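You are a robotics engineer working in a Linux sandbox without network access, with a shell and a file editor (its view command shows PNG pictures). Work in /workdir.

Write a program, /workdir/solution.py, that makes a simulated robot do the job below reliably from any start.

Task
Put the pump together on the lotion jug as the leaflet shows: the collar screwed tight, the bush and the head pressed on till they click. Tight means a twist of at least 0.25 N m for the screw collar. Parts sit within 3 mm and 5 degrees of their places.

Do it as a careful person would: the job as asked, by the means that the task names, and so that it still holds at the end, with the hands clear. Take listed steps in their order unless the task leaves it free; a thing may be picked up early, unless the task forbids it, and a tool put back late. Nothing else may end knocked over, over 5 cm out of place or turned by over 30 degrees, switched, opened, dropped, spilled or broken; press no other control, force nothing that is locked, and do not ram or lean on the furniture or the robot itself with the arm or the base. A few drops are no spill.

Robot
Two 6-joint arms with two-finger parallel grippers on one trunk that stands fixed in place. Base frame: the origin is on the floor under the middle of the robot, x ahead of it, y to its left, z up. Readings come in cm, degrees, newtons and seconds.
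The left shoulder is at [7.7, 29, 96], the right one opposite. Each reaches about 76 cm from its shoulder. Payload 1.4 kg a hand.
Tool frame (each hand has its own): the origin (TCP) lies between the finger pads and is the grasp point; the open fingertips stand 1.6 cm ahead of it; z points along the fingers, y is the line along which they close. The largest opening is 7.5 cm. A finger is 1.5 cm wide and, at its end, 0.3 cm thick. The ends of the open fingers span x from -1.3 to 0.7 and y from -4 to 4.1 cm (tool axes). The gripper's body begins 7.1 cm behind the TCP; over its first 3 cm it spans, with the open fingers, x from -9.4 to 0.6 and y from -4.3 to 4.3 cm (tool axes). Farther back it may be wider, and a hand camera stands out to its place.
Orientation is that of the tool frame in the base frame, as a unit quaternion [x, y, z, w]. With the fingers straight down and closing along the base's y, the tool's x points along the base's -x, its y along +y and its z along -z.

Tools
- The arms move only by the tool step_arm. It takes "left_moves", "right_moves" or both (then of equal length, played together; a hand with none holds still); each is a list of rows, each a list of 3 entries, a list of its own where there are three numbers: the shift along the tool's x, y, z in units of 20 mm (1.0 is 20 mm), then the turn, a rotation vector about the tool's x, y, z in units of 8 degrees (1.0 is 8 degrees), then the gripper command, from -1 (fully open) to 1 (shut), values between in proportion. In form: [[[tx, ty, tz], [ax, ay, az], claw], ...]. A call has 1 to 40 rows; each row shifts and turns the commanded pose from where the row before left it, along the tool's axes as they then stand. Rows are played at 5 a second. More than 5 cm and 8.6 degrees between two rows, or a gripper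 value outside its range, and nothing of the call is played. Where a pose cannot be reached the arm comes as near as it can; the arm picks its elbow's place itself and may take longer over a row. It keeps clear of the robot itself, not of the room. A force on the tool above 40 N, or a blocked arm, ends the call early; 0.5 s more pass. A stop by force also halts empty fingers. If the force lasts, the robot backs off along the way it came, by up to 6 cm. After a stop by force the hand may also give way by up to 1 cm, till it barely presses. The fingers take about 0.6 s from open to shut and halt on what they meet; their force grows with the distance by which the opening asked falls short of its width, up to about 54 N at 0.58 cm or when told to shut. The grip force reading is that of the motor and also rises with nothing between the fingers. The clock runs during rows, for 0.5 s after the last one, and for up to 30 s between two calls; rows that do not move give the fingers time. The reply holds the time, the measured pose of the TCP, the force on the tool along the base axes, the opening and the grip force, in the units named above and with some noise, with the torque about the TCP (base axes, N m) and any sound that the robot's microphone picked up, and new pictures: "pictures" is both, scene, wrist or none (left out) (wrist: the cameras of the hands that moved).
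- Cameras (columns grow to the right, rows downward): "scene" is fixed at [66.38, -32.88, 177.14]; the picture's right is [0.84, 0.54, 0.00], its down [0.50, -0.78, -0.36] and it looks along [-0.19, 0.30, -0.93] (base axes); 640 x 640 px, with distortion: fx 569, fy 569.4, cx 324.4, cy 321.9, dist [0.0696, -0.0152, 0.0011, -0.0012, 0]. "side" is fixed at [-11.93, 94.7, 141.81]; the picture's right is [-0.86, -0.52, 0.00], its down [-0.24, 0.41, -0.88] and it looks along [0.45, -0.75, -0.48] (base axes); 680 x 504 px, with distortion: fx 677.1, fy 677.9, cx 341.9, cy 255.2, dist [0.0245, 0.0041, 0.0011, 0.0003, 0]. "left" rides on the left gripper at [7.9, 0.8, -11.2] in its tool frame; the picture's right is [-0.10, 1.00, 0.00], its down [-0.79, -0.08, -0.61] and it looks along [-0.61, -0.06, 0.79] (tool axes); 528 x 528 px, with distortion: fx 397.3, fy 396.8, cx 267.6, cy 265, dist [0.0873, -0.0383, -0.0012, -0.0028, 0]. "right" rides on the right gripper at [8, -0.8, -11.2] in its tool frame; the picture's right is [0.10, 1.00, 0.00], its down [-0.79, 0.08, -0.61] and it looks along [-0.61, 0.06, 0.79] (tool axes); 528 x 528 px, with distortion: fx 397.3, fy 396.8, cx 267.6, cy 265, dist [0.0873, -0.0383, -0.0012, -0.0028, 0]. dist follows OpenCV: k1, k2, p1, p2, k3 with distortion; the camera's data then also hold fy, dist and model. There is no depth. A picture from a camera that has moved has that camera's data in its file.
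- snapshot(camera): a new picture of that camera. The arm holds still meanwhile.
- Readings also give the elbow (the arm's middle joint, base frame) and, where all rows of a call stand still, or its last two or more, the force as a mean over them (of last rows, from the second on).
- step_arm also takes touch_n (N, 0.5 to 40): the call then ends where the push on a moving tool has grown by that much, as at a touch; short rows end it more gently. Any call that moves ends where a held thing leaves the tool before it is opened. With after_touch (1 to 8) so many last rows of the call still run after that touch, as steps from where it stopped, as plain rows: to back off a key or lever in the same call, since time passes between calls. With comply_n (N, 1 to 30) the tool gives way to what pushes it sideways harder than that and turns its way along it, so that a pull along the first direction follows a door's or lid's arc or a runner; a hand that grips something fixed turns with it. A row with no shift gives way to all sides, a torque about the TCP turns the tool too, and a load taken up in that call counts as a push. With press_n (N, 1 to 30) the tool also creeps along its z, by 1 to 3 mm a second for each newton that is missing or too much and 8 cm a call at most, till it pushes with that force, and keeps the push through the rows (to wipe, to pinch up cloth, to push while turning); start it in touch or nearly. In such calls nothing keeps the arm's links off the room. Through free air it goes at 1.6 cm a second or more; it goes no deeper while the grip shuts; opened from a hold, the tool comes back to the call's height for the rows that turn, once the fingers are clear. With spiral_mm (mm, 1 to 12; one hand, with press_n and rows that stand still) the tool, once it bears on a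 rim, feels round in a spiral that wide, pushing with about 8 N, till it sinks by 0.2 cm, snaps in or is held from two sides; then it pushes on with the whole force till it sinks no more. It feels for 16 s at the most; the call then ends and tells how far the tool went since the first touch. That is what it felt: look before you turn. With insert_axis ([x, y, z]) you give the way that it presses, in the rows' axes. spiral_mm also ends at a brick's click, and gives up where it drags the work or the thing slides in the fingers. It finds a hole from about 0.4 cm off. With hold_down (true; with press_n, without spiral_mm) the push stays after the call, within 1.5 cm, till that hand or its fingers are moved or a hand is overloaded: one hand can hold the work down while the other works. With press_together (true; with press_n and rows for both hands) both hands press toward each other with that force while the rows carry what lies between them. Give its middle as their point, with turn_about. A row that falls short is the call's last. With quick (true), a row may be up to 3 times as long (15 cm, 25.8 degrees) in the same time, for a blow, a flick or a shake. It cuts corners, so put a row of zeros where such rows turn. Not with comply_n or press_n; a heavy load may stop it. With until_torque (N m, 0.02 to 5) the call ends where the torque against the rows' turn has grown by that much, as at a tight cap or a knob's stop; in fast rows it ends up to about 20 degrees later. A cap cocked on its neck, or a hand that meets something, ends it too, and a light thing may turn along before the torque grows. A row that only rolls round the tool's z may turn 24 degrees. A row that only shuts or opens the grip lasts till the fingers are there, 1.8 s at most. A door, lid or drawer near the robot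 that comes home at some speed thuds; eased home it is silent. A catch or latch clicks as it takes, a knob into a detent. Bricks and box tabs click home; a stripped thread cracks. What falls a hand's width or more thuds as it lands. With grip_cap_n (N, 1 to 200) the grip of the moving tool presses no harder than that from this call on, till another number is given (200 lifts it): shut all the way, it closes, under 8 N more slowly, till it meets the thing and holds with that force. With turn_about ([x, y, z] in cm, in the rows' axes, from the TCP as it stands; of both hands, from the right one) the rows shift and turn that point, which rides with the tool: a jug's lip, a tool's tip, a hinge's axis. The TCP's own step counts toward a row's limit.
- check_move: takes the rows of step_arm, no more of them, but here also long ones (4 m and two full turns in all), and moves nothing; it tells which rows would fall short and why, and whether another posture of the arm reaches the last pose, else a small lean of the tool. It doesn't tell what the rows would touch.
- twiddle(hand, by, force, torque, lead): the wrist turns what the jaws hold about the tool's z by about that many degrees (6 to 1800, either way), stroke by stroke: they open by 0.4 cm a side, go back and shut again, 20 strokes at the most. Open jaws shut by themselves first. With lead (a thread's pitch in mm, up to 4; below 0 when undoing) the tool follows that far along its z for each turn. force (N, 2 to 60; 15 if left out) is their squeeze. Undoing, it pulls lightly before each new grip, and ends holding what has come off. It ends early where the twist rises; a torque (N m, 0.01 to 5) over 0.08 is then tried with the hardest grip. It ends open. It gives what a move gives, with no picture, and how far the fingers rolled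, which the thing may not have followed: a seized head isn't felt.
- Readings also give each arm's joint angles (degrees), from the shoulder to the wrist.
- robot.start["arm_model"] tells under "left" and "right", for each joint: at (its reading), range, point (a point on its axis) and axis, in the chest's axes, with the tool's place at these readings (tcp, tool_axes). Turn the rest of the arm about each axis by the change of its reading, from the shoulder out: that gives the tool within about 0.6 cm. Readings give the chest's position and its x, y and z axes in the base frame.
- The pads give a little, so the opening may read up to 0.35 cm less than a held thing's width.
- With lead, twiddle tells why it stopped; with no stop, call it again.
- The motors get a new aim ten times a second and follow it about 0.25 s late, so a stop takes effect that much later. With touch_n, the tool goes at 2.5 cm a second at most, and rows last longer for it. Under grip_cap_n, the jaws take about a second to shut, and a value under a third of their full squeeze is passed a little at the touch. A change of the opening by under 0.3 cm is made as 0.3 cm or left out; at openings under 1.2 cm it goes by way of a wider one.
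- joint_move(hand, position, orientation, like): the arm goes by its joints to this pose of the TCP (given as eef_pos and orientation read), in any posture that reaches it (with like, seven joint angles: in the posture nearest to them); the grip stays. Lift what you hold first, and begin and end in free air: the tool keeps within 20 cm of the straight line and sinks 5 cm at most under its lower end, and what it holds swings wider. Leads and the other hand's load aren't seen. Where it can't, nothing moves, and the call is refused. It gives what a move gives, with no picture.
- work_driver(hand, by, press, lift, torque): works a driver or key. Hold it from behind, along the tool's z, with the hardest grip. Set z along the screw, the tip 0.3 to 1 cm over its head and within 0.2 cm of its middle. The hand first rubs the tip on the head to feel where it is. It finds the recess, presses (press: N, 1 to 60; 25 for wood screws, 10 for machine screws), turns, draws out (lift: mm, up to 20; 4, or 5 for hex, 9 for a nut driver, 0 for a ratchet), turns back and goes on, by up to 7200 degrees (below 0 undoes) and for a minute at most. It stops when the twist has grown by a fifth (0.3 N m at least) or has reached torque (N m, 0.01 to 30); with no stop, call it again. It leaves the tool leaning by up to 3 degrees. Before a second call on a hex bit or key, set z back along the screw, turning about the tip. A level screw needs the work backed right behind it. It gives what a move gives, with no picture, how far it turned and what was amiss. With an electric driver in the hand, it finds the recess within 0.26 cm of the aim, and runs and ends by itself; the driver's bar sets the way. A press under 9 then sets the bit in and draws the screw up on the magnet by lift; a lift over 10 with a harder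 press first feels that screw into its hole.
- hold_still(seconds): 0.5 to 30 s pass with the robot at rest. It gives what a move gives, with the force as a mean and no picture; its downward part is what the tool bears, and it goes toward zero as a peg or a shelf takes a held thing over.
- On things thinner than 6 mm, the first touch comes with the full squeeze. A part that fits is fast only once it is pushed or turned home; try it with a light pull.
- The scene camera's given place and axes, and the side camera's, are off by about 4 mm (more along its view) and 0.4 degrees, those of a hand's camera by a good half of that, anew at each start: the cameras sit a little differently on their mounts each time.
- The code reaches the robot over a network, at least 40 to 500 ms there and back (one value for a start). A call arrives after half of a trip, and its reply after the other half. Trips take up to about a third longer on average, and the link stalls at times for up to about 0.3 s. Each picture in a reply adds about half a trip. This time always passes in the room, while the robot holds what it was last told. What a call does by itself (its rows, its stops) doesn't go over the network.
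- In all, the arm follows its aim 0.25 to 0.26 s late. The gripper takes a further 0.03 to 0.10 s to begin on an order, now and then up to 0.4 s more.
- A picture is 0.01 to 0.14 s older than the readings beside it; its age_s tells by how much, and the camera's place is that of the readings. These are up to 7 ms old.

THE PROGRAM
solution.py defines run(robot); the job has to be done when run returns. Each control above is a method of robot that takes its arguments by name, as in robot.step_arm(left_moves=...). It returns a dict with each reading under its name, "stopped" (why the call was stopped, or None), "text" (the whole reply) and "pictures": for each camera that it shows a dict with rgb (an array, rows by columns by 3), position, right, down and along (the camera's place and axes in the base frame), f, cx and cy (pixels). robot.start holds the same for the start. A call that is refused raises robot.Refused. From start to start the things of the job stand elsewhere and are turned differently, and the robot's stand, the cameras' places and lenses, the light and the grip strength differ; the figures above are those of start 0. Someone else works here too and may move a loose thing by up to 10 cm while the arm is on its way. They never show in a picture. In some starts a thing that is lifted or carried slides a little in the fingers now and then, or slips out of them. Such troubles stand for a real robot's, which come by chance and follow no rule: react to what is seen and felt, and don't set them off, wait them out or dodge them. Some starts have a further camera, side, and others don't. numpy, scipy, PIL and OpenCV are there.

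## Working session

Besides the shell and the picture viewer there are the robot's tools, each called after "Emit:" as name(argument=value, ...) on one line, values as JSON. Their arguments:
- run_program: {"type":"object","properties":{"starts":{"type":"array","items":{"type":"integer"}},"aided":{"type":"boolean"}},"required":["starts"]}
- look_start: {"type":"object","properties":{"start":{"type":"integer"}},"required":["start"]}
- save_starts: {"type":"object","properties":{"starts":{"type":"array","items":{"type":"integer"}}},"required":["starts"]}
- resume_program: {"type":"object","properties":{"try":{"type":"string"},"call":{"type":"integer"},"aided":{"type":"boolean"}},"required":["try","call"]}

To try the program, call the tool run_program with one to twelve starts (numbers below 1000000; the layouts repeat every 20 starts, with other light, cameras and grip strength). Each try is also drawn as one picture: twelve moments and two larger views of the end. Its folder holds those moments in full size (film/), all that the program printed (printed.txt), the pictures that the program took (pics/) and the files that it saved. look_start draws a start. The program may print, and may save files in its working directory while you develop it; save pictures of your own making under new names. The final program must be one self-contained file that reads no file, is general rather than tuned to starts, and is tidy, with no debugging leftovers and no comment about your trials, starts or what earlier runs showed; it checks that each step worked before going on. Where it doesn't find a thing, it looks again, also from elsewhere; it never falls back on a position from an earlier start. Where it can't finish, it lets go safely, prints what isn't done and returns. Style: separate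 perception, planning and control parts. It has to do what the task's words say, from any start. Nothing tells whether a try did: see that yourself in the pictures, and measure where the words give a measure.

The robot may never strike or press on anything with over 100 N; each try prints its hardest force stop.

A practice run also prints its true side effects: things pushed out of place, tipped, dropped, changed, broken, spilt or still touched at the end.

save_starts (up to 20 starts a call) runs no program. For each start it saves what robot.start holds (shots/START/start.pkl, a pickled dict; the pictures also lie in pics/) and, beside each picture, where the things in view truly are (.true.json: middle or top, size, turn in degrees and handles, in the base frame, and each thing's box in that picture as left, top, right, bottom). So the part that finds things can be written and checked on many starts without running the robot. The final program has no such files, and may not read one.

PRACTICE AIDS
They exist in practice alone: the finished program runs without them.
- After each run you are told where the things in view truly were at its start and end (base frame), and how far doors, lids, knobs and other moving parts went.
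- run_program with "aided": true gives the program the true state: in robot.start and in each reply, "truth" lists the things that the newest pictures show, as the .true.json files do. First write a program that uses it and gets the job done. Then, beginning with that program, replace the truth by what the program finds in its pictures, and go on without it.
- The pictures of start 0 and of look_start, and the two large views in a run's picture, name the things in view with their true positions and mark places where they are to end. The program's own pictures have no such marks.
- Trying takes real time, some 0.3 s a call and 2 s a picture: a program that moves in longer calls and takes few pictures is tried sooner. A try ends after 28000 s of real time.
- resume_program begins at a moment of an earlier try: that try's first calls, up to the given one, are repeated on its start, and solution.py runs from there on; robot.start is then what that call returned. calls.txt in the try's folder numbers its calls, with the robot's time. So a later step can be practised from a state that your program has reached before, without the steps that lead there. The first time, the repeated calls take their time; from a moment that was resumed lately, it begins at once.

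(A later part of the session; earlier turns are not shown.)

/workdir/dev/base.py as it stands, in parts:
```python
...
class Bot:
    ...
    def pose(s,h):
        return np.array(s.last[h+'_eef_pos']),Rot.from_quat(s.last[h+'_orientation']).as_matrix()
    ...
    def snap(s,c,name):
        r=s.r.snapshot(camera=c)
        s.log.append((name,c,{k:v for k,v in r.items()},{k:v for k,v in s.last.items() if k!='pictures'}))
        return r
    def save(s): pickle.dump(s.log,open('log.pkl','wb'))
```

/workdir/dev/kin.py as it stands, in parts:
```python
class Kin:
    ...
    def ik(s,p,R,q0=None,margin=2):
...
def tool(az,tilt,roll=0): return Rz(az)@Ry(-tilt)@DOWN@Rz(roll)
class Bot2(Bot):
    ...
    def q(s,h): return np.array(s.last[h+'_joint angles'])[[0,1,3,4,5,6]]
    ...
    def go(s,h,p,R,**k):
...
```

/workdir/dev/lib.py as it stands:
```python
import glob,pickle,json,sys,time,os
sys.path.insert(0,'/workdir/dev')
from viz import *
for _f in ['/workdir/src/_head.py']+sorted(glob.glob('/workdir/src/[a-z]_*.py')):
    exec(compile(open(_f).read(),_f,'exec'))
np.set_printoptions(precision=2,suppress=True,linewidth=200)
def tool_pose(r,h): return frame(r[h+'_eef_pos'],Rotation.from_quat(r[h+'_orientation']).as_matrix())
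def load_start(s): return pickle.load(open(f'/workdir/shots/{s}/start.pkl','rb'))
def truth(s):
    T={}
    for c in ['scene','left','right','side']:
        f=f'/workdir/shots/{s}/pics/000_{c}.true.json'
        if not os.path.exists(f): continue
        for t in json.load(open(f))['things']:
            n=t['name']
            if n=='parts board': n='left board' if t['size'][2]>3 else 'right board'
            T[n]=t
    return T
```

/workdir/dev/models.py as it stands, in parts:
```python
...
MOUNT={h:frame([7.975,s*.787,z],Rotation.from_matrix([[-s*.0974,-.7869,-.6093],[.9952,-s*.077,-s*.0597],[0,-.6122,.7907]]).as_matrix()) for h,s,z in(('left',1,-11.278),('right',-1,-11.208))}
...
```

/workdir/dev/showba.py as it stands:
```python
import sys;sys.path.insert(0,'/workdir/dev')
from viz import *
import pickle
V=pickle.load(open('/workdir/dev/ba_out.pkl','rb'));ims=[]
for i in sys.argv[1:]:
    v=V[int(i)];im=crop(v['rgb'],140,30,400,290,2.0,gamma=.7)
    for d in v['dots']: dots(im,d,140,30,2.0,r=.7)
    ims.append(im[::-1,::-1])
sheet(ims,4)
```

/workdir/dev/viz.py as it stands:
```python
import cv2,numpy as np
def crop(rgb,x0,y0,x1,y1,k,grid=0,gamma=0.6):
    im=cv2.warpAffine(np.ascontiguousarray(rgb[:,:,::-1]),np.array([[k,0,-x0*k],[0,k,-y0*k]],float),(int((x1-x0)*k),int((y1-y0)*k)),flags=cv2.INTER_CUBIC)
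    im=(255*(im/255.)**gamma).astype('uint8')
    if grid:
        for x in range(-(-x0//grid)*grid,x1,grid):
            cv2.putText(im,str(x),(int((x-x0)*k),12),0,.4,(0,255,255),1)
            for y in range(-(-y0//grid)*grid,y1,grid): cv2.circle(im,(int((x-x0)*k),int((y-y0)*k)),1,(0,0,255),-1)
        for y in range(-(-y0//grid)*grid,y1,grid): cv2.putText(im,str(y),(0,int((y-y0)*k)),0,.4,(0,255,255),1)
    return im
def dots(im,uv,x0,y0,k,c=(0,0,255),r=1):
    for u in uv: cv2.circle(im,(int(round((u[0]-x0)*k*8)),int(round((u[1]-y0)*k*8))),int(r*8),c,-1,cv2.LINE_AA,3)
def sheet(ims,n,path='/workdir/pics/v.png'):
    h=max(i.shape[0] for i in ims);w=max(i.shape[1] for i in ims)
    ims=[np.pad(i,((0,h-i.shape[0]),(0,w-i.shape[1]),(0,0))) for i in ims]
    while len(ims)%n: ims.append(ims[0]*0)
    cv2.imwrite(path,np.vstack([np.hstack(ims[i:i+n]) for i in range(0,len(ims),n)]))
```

View /workdir/pics/v.png

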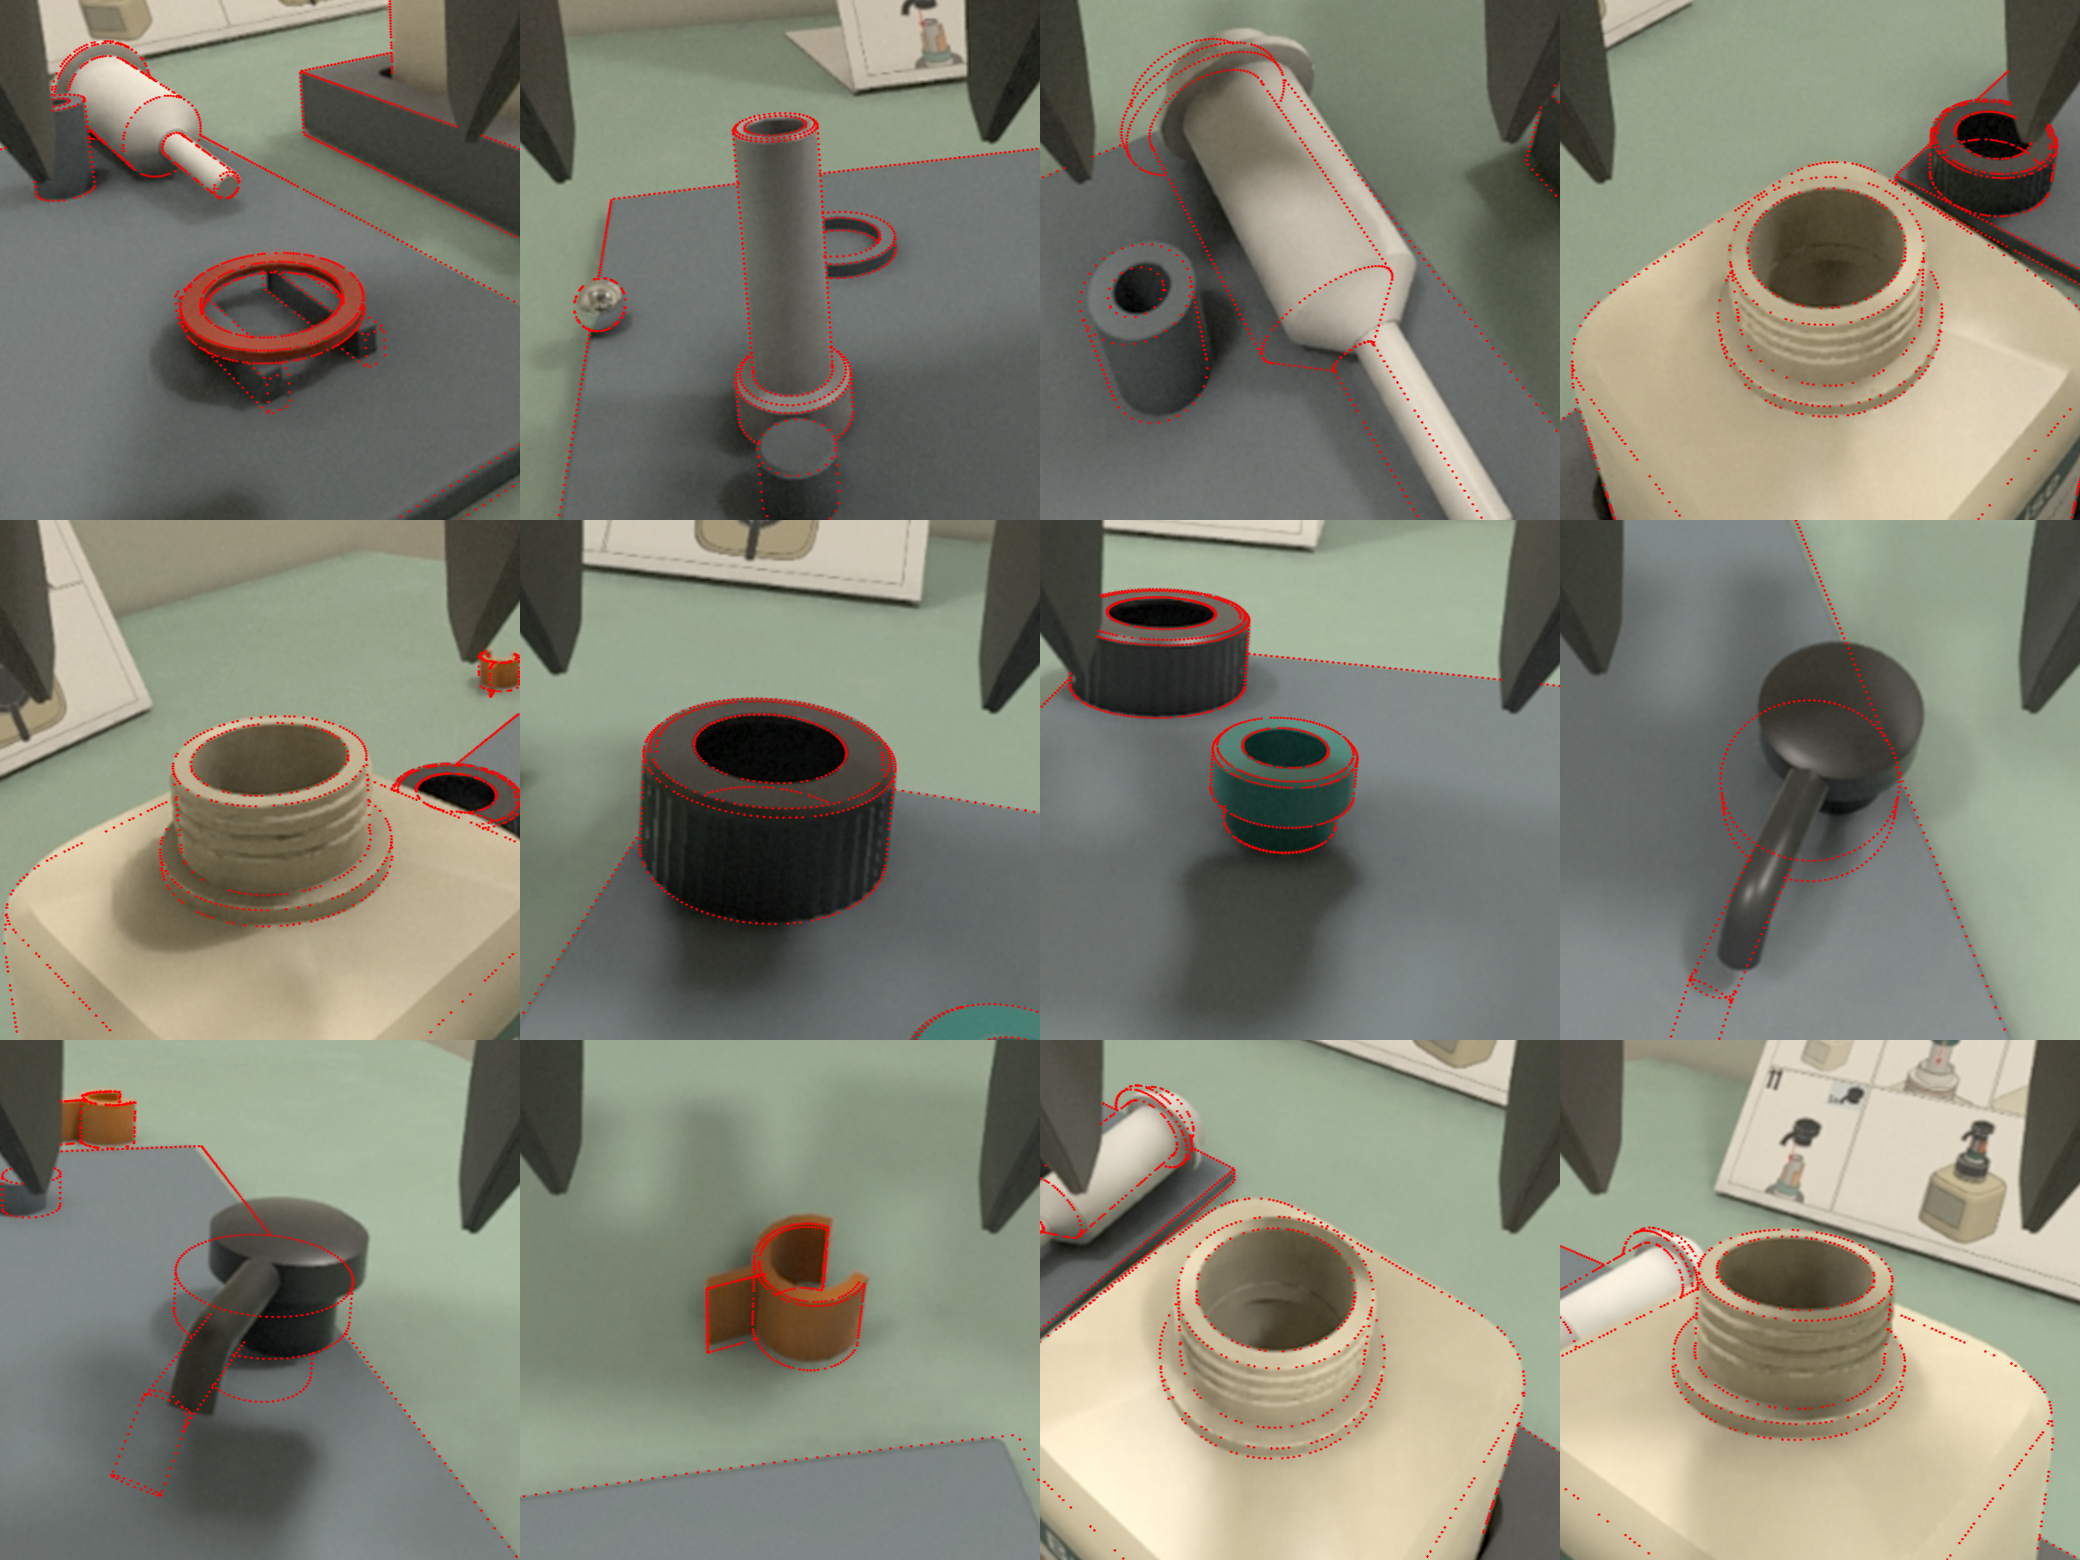

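```bash
cd /workdir
cat dev/base.py dev/kin.py > solution.py; cat >> solution.py <<'E'
def run(robot):
    b=Bot2(robot); rng=np.random.default_rng(1)
    T={}
    def upd(r):
        for t in r['truth'] if isinstance(r['truth'],list) else r['truth']['things']: T[t['name']]=np.array(t['centre'])
    upd(robot.start)
    def via(h,p,R):
        if not b.K[h].ik(p,R,b.q(h))[1]: return False
        pp,RR=b.pose(h)
        if np.linalg.norm((pp-p)[:2])>7 and min(pp[2],p[2])<93:
            b.go(h,[pp[0],pp[1],max(pp[2],95)],tool(b.az(h,pp),35)); b.go(h,[p[0],p[1],max(p[2],95)],tool(b.az(h,p),35))
        return b.go(h,p,R)
    for h in ('left','right'): b.go(h,[28,45 if h=='left' else -45,100],tool(0,10))
    b.snap('scene','s')
    for h,names in (('left',['neck gasket','pump spring','pump piston','pump barrel']),('right',['screw collar','guide bush','pump head','lock clip'])):
        sg=1 if h=='left' else -1
        for x,y,z,az,t in ((32,40,102,0,5),(32,20,102,-10,5),(42,38,100,10,15),(42,18,100,-10,15),(32,5,102,-20,8)):
            if via(h,np.array([x,y*sg,z]),tool(az*sg,t)): upd(b.snap(h,'survey'))
        if 'lotion jug' not in T: T['lotion jug']=np.array([45,-2,80.9])
        for n in names+['lotion jug']:
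            c=T[n].copy()
            if n=='lotion jug': c[2]=87
            for tilt,daz,back in ((5,-45,7),(25,0,8),(15,45,7))+(((45,0,9),(60,-20,9),(35,25,12)) if n=='lotion jug' else ()):
                for dt in (0,10,20,30):
                    R=tool(b.az(h,c)+daz*(1-dt/40),tilt+dt)
                    p=c-R@np.array([1.0,0,back]); 
                    p[2]=max(p[2],84)
                    if via(h,p,R): upd(b.snap(h,n)); break
        b.go(h,b.pose(h)[0]*[1,1,0]+[0,0,100],tool(b.az(h,b.pose(h)[0]),45))
        b.go(h,[28,45*sg,100],tool(0,10))
    b.save()
E
```

```text
(no output)
```

Emit:
run_program(starts=[2,5,8,16], aided=true)

```text
start 2: the program ran to its end; ended at 278 s after 191 calls; force stops 0; side effects: none; picture: runs/006_start2/film.png
truly, at the start (base frame, cm): neck gasket middle [28.4, 20.1, 75.7], turned -94.0 degrees; pump barrel middle [49.9, 37.2, 76.4], turned 31.0 degrees; steel ball middle [31.1, 30.6, 75.5], turned -147.0 degrees; pump spring middle [48.3, 28.7, 77.0], turned 16.0 degrees; pump piston middle [37.7, 27.1, 78.3], turned -4.0 degrees; blue ball middle [32.8, -26.8, 75.4], turned 0.0 degrees; lock clip middle [35.5, -32.3, 75.8], turned 159.0 degrees; guide bush middle [36.9, -11.2, 75.6], turned 178.0 degrees; screw collar middle [29.3, -18.8, 75.9], turned 73.0 degrees; pump head middle [44.2, -31.2, 76.2], turned 54.0 degrees; lotion jug middle [37.5, 2.0, 80.9], turned -90.0 degrees; jug holder middle [37.5, 2.0, 75.5], turned -90.0 degrees; parts board middle [37.4, -26.0, 75.0], turned -97.0 degrees; parts board middle [35.9, 26.6, 76.1], turned -94.0 degrees
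truly, at the end (base frame, cm): neck gasket middle [28.4, 20.1, 75.7], turned -94.0 degrees; pump barrel middle [49.9, 37.2, 76.4], turned 31.0 degrees; steel ball middle [31.1, 30.6, 75.5], turned -147.0 degrees; pump spring middle [48.3, 28.7, 77.0], turned 16.0 degrees; pump piston middle [37.7, 27.1, 78.3], turned -4.0 degrees; blue ball middle [32.8, -26.8, 75.4], turned 0.0 degrees; lock clip middle [35.5, -32.3, 75.8], turned 159.0 degrees; guide bush middle [36.9, -11.2, 75.6], turned 178.0 degrees; screw collar middle [29.3, -18.8, 75.9], turned 73.0 degrees; pump head middle [44.2, -31.2, 76.2], turned 54.0 degrees; parts board middle [35.9, 26.6, 76.1], turned -94.0 degrees; parts board middle [37.4, -26.0, 75.0], turned -97.0 degrees
.5, 90.2, -0.2]
move right t 216.3 aim [ 43.58 -31.78  84.  ] err [ 0.06 -0.12  0.03] rot [0.01 0.02 0.73] F [-3.1, -0.3, 0.4] q [-3.0, 26.3, 0.0, 103.8, 39.5, 79.1, -45.9]
move right t 220.4 aim [ 43.64 -31.9   95.  ] err [-0.19  0.09 -0.03] rot [ 0.2   0.08 -0.41] F [3.0, -0.2, 1.5] q [-2.8, 1.5, 0.0, 114.2, 29.4, 90.1, 0.6]
move right t 223.0 aim [ 35.75 -32.59  95.  ] err [0.1  0.03 0.03] rot [ 0.03 -0.56 -0.53] F [1.0, 0.4, 1.1] q [-4.8, -16.1, 0.0, 129.5, 31.0, 90.3, 0.6]
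move right t 226.8 aim [ 35.75 -32.59  84.  ] err [-0.04 -0.07 -0.06] rot [-0.15  0.39 -0.41] F [-2.3, 0.2, -0.7] q [-8.7, 17.5, 0.0, 117.0, 42.1, 93.5, 41.0]
move right t 230.8 aim [ 33.03 -32.11  84.  ] err [-0.02  0.02  0.01] rot [-0.25 -0.09  0.29] F [0.2, 0.7, -1.1] q [-4.3, -3.4, 0.0, 142.9, 15.4, 90.1, -0.2]
move right t 234.9 aim [ 34.86 -32.85  84.  ] err [ 0.16 -0.04  0.07] rot [-0.07 -0.35  0.38] F [0.3, 0.9, 2.3] q [-5.7, 9.4, 0.0, 126.7, 33.1, 79.2, -45.7]
move right t 239.0 aim [ 35.02 -32.89  95.  ] err [-0.43  0.04 -0.14] rot [ 0.49  0.86 -0.3 ] F [2.5, -0.7, 0.8] q [-5.9, -17.7, 0.0, 130.5, 33.1, 89.7, 0.3]
move right t 243.2 aim [37.89  2.   95.  ] err [ 0.05  0.33 -0.12] rot [-0.1   0.05  0.11] F [1.7, 2.5, 0.4] q [45.4, 18.4, 0.0, 94.3, 32.3, 90.2, 0.1]
move right t 247.7 aim [37.89  2.   94.06] err [-0.07 -0.15  0.04] rot [-0.47  0.3  -0.13] F [-5.2, -3.8, -1.3] q [42.6, 50.2, 0.0, 40.8, 85.8, 93.5, 42.1]
move right t 252.0 aim [35.76  0.24 94.67] err [0.06 0.05 0.09] rot [-0.04 -0.61  0.43] F [2.7, 1.6, 0.3] q [45.6, 20.1, 0.0, 89.2, 45.3, 90.3, -0.5]
move right t 256.3 aim [37.51  1.15 94.02] err [0.12 0.13 0.06] rot [0.19 0.14 0.38] F [-3.6, -3.4, -1.2] q [44.6, 37.0, 0.0, 63.4, 69.0, 79.0, -45.2]
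move right t 261.2 aim [33.53 -2.03 94.07] err [-0.03  0.01  0.26] rot [ 0.36 -0.2  -0.28] F [1.7, 1.5, 1.4] q [45.5, -1.5, 0.0, 123.9, 12.1, 90.2, 0.3]
move right t 264.7 aim [30.91 -1.13 92.37] err [0.16 0.02 0.16] rot [ 0.27 -0.42 -0.81] F [-0.3, -0.9, -1.9] q [59.6, -4.0, 0.0, 140.3, -11.7, 119.8, 19.1]
move right t 269.2 aim [35.47 -3.71 97.4 ] err [-0.19 -0.07 -0.01] rot [-0.04  0.55  0.52] F [-2.5, -2.7, -2.2] q [36.9, 7.7, 0.0, 101.0, 41.5, 71.0, -28.8]
move right t 272.5 aim [ 35.28  -3.78 100.  ] err [-0.04  0.07 -0.15] rot [ 0.18  0.28 -0.25] F [2.1, 2.0, 0.9] q [41.9, -3.6, 0.0, 112.7, 26.0, 90.0, 0.4]
move right t 277.9 aim [ 28. -45. 100.] err [-0.03 -0.02  0.04] rot [ 0.35 -0.33 -0.08] F [-2.1, 0.8, -1.9] q [-33.0, -0.9, 0.0, 99.9, 72.6, 84.1, -32.5]

start 5: the program ran to its end; ended at 294 s after 191 calls; force stops 0; side effects: none; picture: runs/006_start5/film.png
truly, at the start (base frame, cm): neck gasket middle [34.0, 29.8, 75.7], turned -96.0 degrees; pump barrel middle [57.2, 43.8, 75.8], turned 76.0 degrees; steel ball middle [37.2, 40.6, 75.5], turned 71.0 degrees; pump spring middle [50.5, 19.8, 75.2], turned 173.0 degrees; pump piston middle [39.6, 33.7, 78.3], turned -108.0 degrees; blue ball middle [37.9, -17.3, 75.4], turned -177.0 degrees; lock clip middle [45.3, -21.7, 75.8], turned 95.0 degrees; guide bush middle [28.6, -20.5, 75.5], turned 81.0 degrees; screw collar middle [55.5, -34.3, 75.7], turned 176.0 degrees; pump head middle [55.5, -22.6, 75.4], turned -87.0 degrees; parts board middle [41.7, 36.1, 76.1], turned -96.0 degrees; lotion jug middle [42.5, 7.0, 80.9], turned -90.0 degrees; jug holder middle [42.5, 7.0, 75.5], turned -90.0 degrees; parts board middle [43.0, -22.2, 75.0], turned -92.0 degrees
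truly, at the end (base frame, cm): neck gasket middle [34.0, 29.8, 75.7], turned -96.0 degrees; pump barrel middle [57.2, 43.8, 75.8], turned 76.0 degrees; steel ball middle [37.2, 40.6, 75.5], turned 71.0 degrees; pump spring middle [50.5, 19.8, 75.2], turned 173.0 degrees; pump piston middle [39.6, 33.7, 78.3], turned -108.0 degrees; blue ball middle [37.9, -17.3, 75.4], turned -177.0 degrees; lock clip middle [45.3, -21.7, 75.8], turned 95.0 degrees; guide bush middle [28.6, -20.5, 75.5], turned 81.0 degrees; screw collar middle [55.5, -34.3, 75.7], turned 176.0 degrees; pump head middle [55.5, -22.6, 75.4], turned -87.0 degrees; parts board middle [41.7, 36.1, 76.1], turned -96.0 degrees; parts board middle [43.0, -22.2, 75.0], turned -92.0 degrees
 88.4, 29.5, 89.9, -0.1]
move right t 234.1 aim [ 55.   -23.28  84.  ] err [-0.27 -0.09 -0.14] rot [-0.17  0.2   0.72] F [2.3, 0.8, 0.3] q [7.7, 52.6, 0.0, 59.6, 57.6, 79.3, -45.5]
move right t 238.5 aim [ 54.73 -23.37  95.  ] err [-0.02  0.04  0.08] rot [ 0.12 -0.08 -0.5 ] F [4.9, 1.1, 0.6] q [7.8, 26.7, 0.0, 82.4, 35.8, 90.3, 0.5]
move right t 241.6 aim [ 45.62 -21.91  95.  ] err [ 0.05 -0.01  0.08] rot [ 0.26 -0.42 -0.76] F [2.5, 0.4, 0.7] q [11.6, 7.4, 0.0, 107.7, 29.4, 90.4, 0.8]
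move right t 245.5 aim [ 45.62 -21.91  84.  ] err [0.09 0.1  0.05] rot [-0.07 -0.01 -0.1 ] F [-0.2, 0.3, 1.1] q [8.9, 38.5, 0.0, 84.5, 53.4, 93.4, 42.0]
move right t 249.7 aim [ 42.88 -22.21  84.  ] err [ 0.09 -0.04  0.02] rot [-0.32 -0.25  0.23] F [0.7, 1.0, -1.3] q [12.0, 18.1, 0.0, 117.9, 18.8, 90.2, -0.3]
move right t 254.0 aim [ 44.84 -22.41  84.  ] err [-0.02 -0.   -0.05] rot [-0.11 -0.01  0.69] F [-3.4, -0.3, -0.1] q [11.0, 30.1, 0.0, 98.0, 41.5, 79.2, -45.6]
move right t 258.4 aim [ 44.82 -22.41  95.  ] err [-0.07 -0.03 -0.01] rot [ 0.19  0.19 -0.29] F [1.1, -0.7, -1.0] q [10.9, 5.8, 0.0, 109.5, 29.9, 89.9, 0.3]
move right t 262.0 aim [40.61  6.2  95.  ] err [ 0.36 -0.07  0.11] rot [-0.24 -0.36 -0.5 ] F [0.0, 1.0, 0.0] q [46.1, 29.2, 0.0, 78.5, 37.1, 90.6, -0.1]
move right t 264.9 aim [40.61  6.2  93.77] err [-0.18 -0.15 -0.02] rot [-0.16  0.47 -0.22] F [-3.9, -3.8, -2.2] q [47.7, 40.7, 0.0, 59.5, 57.3, 100.1, 23.1]
move right t 268.1 aim [40.76  5.24 94.67] err [-0.06 -0.01 -0.05] rot [-0.24 -0.07  0.39] F [3.9, 3.4, 1.6] q [45.5, 37.7, 0.0, 62.9, 54.5, 90.0, -0.4]
move right t 271.8 aim [42.11  4.98 93.77] err [0.02 0.01 0.04] rot [0.1  0.13 0.5 ] F [-3.6, -2.6, -2.7] q [41.9, 43.7, 0.0, 54.2, 61.9, 74.9, -35.0]
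move right t 276.6 aim [38.53  2.97 94.07] err [0.01 0.05 0.14] rot [ 0.18 -0.17 -0.15] F [2.5, 2.4, 0.3] q [45.5, 13.8, 0.0, 107.1, 13.8, 90.2, 0.2]
move right t 279.9 aim [35.91  3.87 92.37] err [0.18 0.08 0.09] rot [ 0.58 -0.35 -0.83] F [1.4, 1.6, -0.8] q [56.7, 10.6, 0.0, 125.2, -12.3, 117.4, 17.4]
move right t 284.9 aim [40.46  1.29 97.4 ] err [-0.22 -0.05 -0.06] rot [0.03 0.33 0.42] F [-2.8, -2.3, -1.9] q [38.3, 23.0, 0.0, 81.7, 44.9, 71.8, -27.5]
move right t 288.2 aim [ 40.24   1.24 100.  ] err [ 0.   -0.05 -0.08] rot [-0.01  0.28 -0.33] F [2.9, 2.0, 0.2] q [42.3, 11.6, 0.0, 96.2, 27.3, 90.1, 0.3]
move right t 293.8 aim [ 28. -45. 100.] err [-0.08  0.16 -0.06] rot [ 0.59 -0.55 -0.18] F [-2.6, 0.6, -1.4] q [-33.0, -1.3, 0.0, 100.4, 72.3, 83.8, -32.3]

start 8: the program ran to its end; ended at 287 s after 177 calls; force stops 0; side effects: none; picture: runs/006_start8/film.png
truly, at the start (base frame, cm): neck gasket middle [44.9, 20.8, 75.7], turned -86.0 degrees; pump barrel middle [76.9, 30.4, 75.7], turned 159.0 degrees; steel ball middle [62.5, 22.9, 75.5], turned -8.0 degrees; pump spring middle [49.6, 28.0, 77.0], turned -166.0 degrees; pump piston middle [40.5, 35.2, 78.3], turned 40.0 degrees; blue ball middle [41.4, -39.3, 75.4], turned -84.0 degrees; lock clip middle [50.3, -30.3, 75.8], turned -150.0 degrees; guide bush middle [40.0, -34.5, 75.7], turned -76.0 degrees; screw collar middle [40.6, -26.2, 75.8], turned -41.0 degrees; pump head middle [68.5, -35.4, 75.3], turned 114.0 degrees; lotion jug middle [52.5, -3.0, 80.9], turned -90.0 degrees; jug holder middle [52.5, -3.0, 75.5], turned -90.0 degrees; parts board middle [52.2, -35.6, 75.0], turned -104.0 degrees; parts board middle [51.4, 28.2, 76.1], turned -86.0 degrees
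truly, at the end (base frame, cm): neck gasket middle [44.9, 20.8, 75.7], turned -86.0 degrees; pump barrel middle [76.9, 30.4, 75.7], turned 159.0 degrees; steel ball middle [62.5, 22.9, 75.5], turned -8.0 degrees; pump spring middle [49.6, 28.0, 77.0], turned -166.0 degrees; pump piston middle [40.5, 35.2, 78.3], turned 40.0 degrees; blue ball middle [41.4, -39.3, 75.4], turned -84.0 degrees; lock clip middle [50.3, -30.3, 75.8], turned -150.0 degrees; guide bush middle [40.0, -34.5, 75.7], turned -76.0 degrees; screw collar middle [40.6, -26.2, 75.8], turned -41.0 degrees; pump head middle [68.5, -35.4, 75.3], turned 114.0 degrees; parts board middle [52.2, -35.6, 75.0], turned -104.0 degrees; parts board middle [51.4, 28.2, 76.1], turned -86.0 degrees
64.74 -35.08  84.  ] err [-0.07  0.01 -0.05] rot [-0.18  0.06  0.55] F [4.8, -0.2, -1.0] q [-5.0, 56.0, 0.0, 58.2, 30.7, 89.8, -0.6]
move right t 224.1 aim [ 65.45 -36.36  84.  ] err [ 0.02  0.1  -0.1 ] rot [-0.14 -0.02  0.49] F [-6.9, 0.7, 0.7] q [-8.5, 62.1, 0.0, 46.3, 39.5, 75.2, -22.4]
UNREACH right [ 65.47 -36.26  95.  ]
move right t 229.2 aim [ 50.57 -30.57  95.  ] err [-0.07  0.   -0.03] rot [0.1  0.09 0.05] F [3.6, -0.5, 0.9] q [-0.8, 16.5, 0.0, 96.7, 32.0, 89.9, 0.0]
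move right t 233.4 aim [ 50.57 -30.57  84.  ] err [-0.01  0.05  0.11] rot [ 0.05  0.12 -0.45] F [-0.9, 0.3, 0.9] q [-3.2, 47.8, 0.0, 68.1, 60.5, 93.3, 42.4]
move right t 238.1 aim [ 47.83 -30.28  84.  ] err [ 0.1  -0.07 -0.04] rot [-0.47 -0.07  0.4 ] F [0.3, 0.0, -1.0] q [-0.3, 26.0, 0.0, 106.5, 22.4, 90.3, -0.4]
move right t 242.8 aim [ 49.7  -30.89  84.  ] err [ 0.01  0.02 -0.05] rot [ 0.11 -0.02  0.61] F [-2.9, 0.7, 0.4] q [-1.3, 38.6, 0.0, 84.1, 46.8, 79.0, -45.5]
move right t 247.7 aim [ 49.71 -30.87  95.  ] err [-0.03  0.   -0.03] rot [ 0.48  0.08 -0.39] F [3.0, -0.7, 0.5] q [-1.3, 14.7, 0.0, 99.0, 31.4, 89.8, 0.5]
move right t 251.8 aim [50.47 -3.27 95.  ] err [ 0.05 -0.19 -0.24] rot [-0.66  0.31 -0.3 ] F [-0.7, -0.5, -0.5] q [31.0, 33.7, 0.0, 72.0, 39.8, 90.5, 0.0]
move right t 255.0 aim [50.47 -3.27 93.77] err [-0.13 -0.1  -0.13] rot [-0.14  0.46 -0.26] F [-4.7, -3.1, -1.6] q [32.4, 47.0, 0.0, 48.9, 61.7, 100.2, 23.0]
move right t 258.7 aim [50.36 -4.24 94.67] err [-0.05 -0.05 -0.11] rot [-0.09  0.21  0.01] F [1.2, 1.3, -0.8] q [30.1, 43.3, 0.0, 53.5, 58.4, 89.9, -0.1]
move right t 263.0 aim [51.6  -4.84 93.77] err [ 0.01 -0.06  0.04] rot [ 0.23 -0.27  0.62] F [-5.9, -3.3, -2.2] q [26.7, 49.7, 0.0, 43.7, 66.1, 74.9, -35.0]
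move right t 268.4 aim [47.61 -5.84 94.07] err [ 0.    0.09 -0.02] rot [0.05 0.07 0.01] F [1.5, 0.4, -0.9] q [30.2, 17.7, 0.0, 102.2, 15.1, 89.9, 0.1]
move right t 272.3 aim [45.32 -4.28 92.37] err [0.17 0.01 0.24] rot [ 0.35 -0.61 -0.56] F [3.3, 3.3, 0.1] q [40.8, 13.9, 0.0, 120.9, -11.5, 116.8, 16.7]
move right t 277.7 aim [49.03 -7.98 97.4 ] err [-0.08 -0.02  0.05] rot [0.04 0.24 0.69] F [-3.5, -1.1, -1.0] q [23.3, 27.6, 0.0, 74.8, 47.2, 72.0, -27.4]
move right t 281.6 aim [ 48.95  -8.   100.  ] err [-0.02 -0.05 -0.01] rot [ 0.04 -0.21 -0.22] F [2.6, 0.7, 0.6] q [27.1, 15.6, 0.0, 91.3, 27.9, 90.1, 0.2]
move right t 286.6 aim [ 28. -45. 100.] err [-0.01  0.09  0.01] rot [ 0.34 -0.1   0.03] F [-1.5, 2.6, -1.9] q [-32.7, -0.9, 0.0, 99.9, 72.6, 84.3, -32.3]

start 16: the program ran to its end; ended at 303 s after 191 calls; force stops 0; side effects: none; picture: runs/006_start16/film.png
truly, at the start (base frame, cm): neck gasket middle [35.4, 17.3, 75.7], turned -94.0 degrees; pump barrel middle [53.9, 15.9, 76.4], turned 122.0 degrees; steel ball middle [48.4, 33.9, 75.5], turned 108.0 degrees; pump spring middle [35.8, 31.6, 77.0], turned -80.0 degrees; pump piston middle [61.4, 34.0, 75.1], turned 85.0 degrees; blue ball middle [32.4, -38.4, 75.4], turned -112.0 degrees; lock clip middle [35.9, -27.5, 75.8], turned -15.0 degrees; guide bush middle [45.2, -20.7, 75.7], turned 122.0 degrees; screw collar middle [29.4, -31.3, 75.9], turned -173.0 degrees; pump head middle [58.3, -33.7, 75.4], turned -177.0 degrees; lotion jug middle [42.5, -3.0, 80.9], turned -90.0 degrees; parts board middle [42.8, 23.8, 76.1], turned -94.0 degrees; jug holder middle [42.5, -3.0, 75.5], turned -90.0 degrees; parts board middle [42.5, -32.0, 75.0], turned -90.0 degrees
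truly, at the end (base frame, cm): neck gasket middle [35.4, 17.3, 75.7], turned -94.0 degrees; pump barrel middle [53.9, 15.9, 76.4], turned 122.0 degrees; steel ball middle [48.4, 33.9, 75.5], turned 108.0 degrees; pump spring middle [35.8, 31.6, 77.0], turned -80.0 degrees; pump piston middle [61.4, 34.0, 75.1], turned 85.0 degrees; blue ball middle [32.4, -38.4, 75.4], turned -112.0 degrees; lock clip middle [35.9, -27.5, 75.8], turned -15.0 degrees; guide bush middle [45.2, -20.7, 75.7], turned 122.0 degrees; screw collar middle [29.4, -31.3, 75.9], turned -173.0 degrees; pump head middle [58.3, -33.7, 75.4], turned -177.0 degrees; parts board middle [42.5, -32.0, 75.0], turned -90.0 degrees; parts board middle [42.8, 23.8, 76.1], turned -94.0 degrees
9.7, 32.4, 89.9, -0.5]
move right t 237.7 aim [ 57.66 -34.25  84.  ] err [-0.08 -0.04  0.05] rot [-0.12  0.2   0.64] F [0.1, 1.2, 0.2] q [-4.7, 61.6, 0.0, 42.2, 65.8, 79.4, -45.4]
move right t 242.3 aim [ 57.58 -34.29  95.  ] err [-0.03  0.03  0.05] rot [ 0.35 -0.07 -0.18] F [5.0, -0.3, 2.3] q [-4.8, 32.8, 0.0, 73.1, 39.0, 89.7, 0.3]
move right t 246.9 aim [ 36.19 -27.75  95.  ] err [ 0.11 -0.04  0.05] rot [-0.17 -0.54 -0.6 ] F [2.4, 0.8, 0.5] q [4.4, -15.0, 0.0, 128.7, 30.8, 90.6, 0.5]
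move right t 250.9 aim [ 36.19 -27.75  84.  ] err [0.07 0.02 0.04] rot [ 0.33 -0.13 -0.3 ] F [-1.8, -0.8, 1.0] q [0.5, 18.1, 0.0, 116.0, 42.1, 93.0, 40.9]
move right t 255.2 aim [ 33.43 -27.71  84.  ] err [ 0.04 -0.03  0.02] rot [-0.15 -0.57  0.23] F [3.4, 0.0, -0.9] q [4.8, -2.7, 0.0, 142.3, 15.0, 90.1, -0.2]
move right t 259.7 aim [ 35.35 -28.15  84.  ] err [ 0.03 -0.07  0.03] rot [0.31 0.03 0.53] F [-1.4, 0.8, -0.9] q [3.2, 10.3, 0.0, 125.7, 33.6, 78.8, -46.0]
move right t 264.3 aim [ 35.38 -28.22  95.  ] err [-0.18  0.04 -0.1 ] rot [0.45 0.1  0.04] F [2.4, 0.2, 1.0] q [3.3, -17.2, 0.0, 130.2, 32.0, 89.5, 0.1]
move right t 268.0 aim [41.66 -3.04 95.  ] err [ 0.28 -0.15 -0.09] rot [-0.35 -0.31 -0.45] F [1.8, 1.0, 0.9] q [36.9, 17.1, 0.0, 96.1, 31.8, 90.4, 0.0]
move right t 271.6 aim [41.66 -3.04 94.02] err [-0.23 -0.12 -0.08] rot [-0.65  0.39 -0.51] F [-3.7, -3.2, -1.4] q [37.3, 37.1, 0.0, 63.7, 67.6, 98.8, 34.0]
move right t 275.6 aim [40.51 -4.47 94.67] err [ 0.05 -0.07 -0.14] rot [-0.48  0.02  0.07] F [-1.1, 0.4, 0.3] q [36.5, 21.7, 0.0, 87.4, 46.2, 90.3, -0.2]
move right t 280.1 aim [42.37 -3.84 94.02] err [-0.04 -0.03  0.04] rot [-0.01  0.06  0.58] F [-4.1, -2.1, -1.2] q [35.7, 38.0, 0.0, 61.7, 69.9, 79.2, -45.3]
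move right t 285.4 aim [37.95 -6.36 94.07] err [0.04 0.06 0.06] rot [ 0.16 -0.19  0.15] F [2.5, 2.0, 0.7] q [36.5, 0.1, 0.0, 122.7, 12.0, 89.8, -0.1]
move right t 289.2 aim [35.51 -5.07 92.37] err [0.15 0.16 0.31] rot [ 0.59 -0.71 -0.54] F [0.6, 1.3, -0.8] q [50.6, -3.0, 0.0, 139.3, -12.1, 119.6, 18.9]
move right t 294.1 aim [39.61 -8.33 97.4 ] err [-0.1  -0.04 -0.07] rot [0.05 0.44 0.42] F [-3.0, -0.9, -0.3] q [28.0, 9.0, 0.0, 99.6, 41.6, 71.2, -28.8]
move right t 298.1 aim [ 39.51  -8.37 100.  ] err [ 0.08 -0.11  0.08] rot [ 0.15 -0.13 -0.62] F [2.8, 1.3, 0.9] q [32.8, -2.6, 0.0, 111.4, 26.0, 90.4, 0.4]
move right t 303.3 aim [ 28. -45. 100.] err [-0.07  0.24  0.1 ] rot [ 0.23 -0.44  0.02] F [-2.0, 1.2, -1.5] q [-32.5, -1.4, 0.0, 100.2, 72.5, 84.3, -32.1]
```

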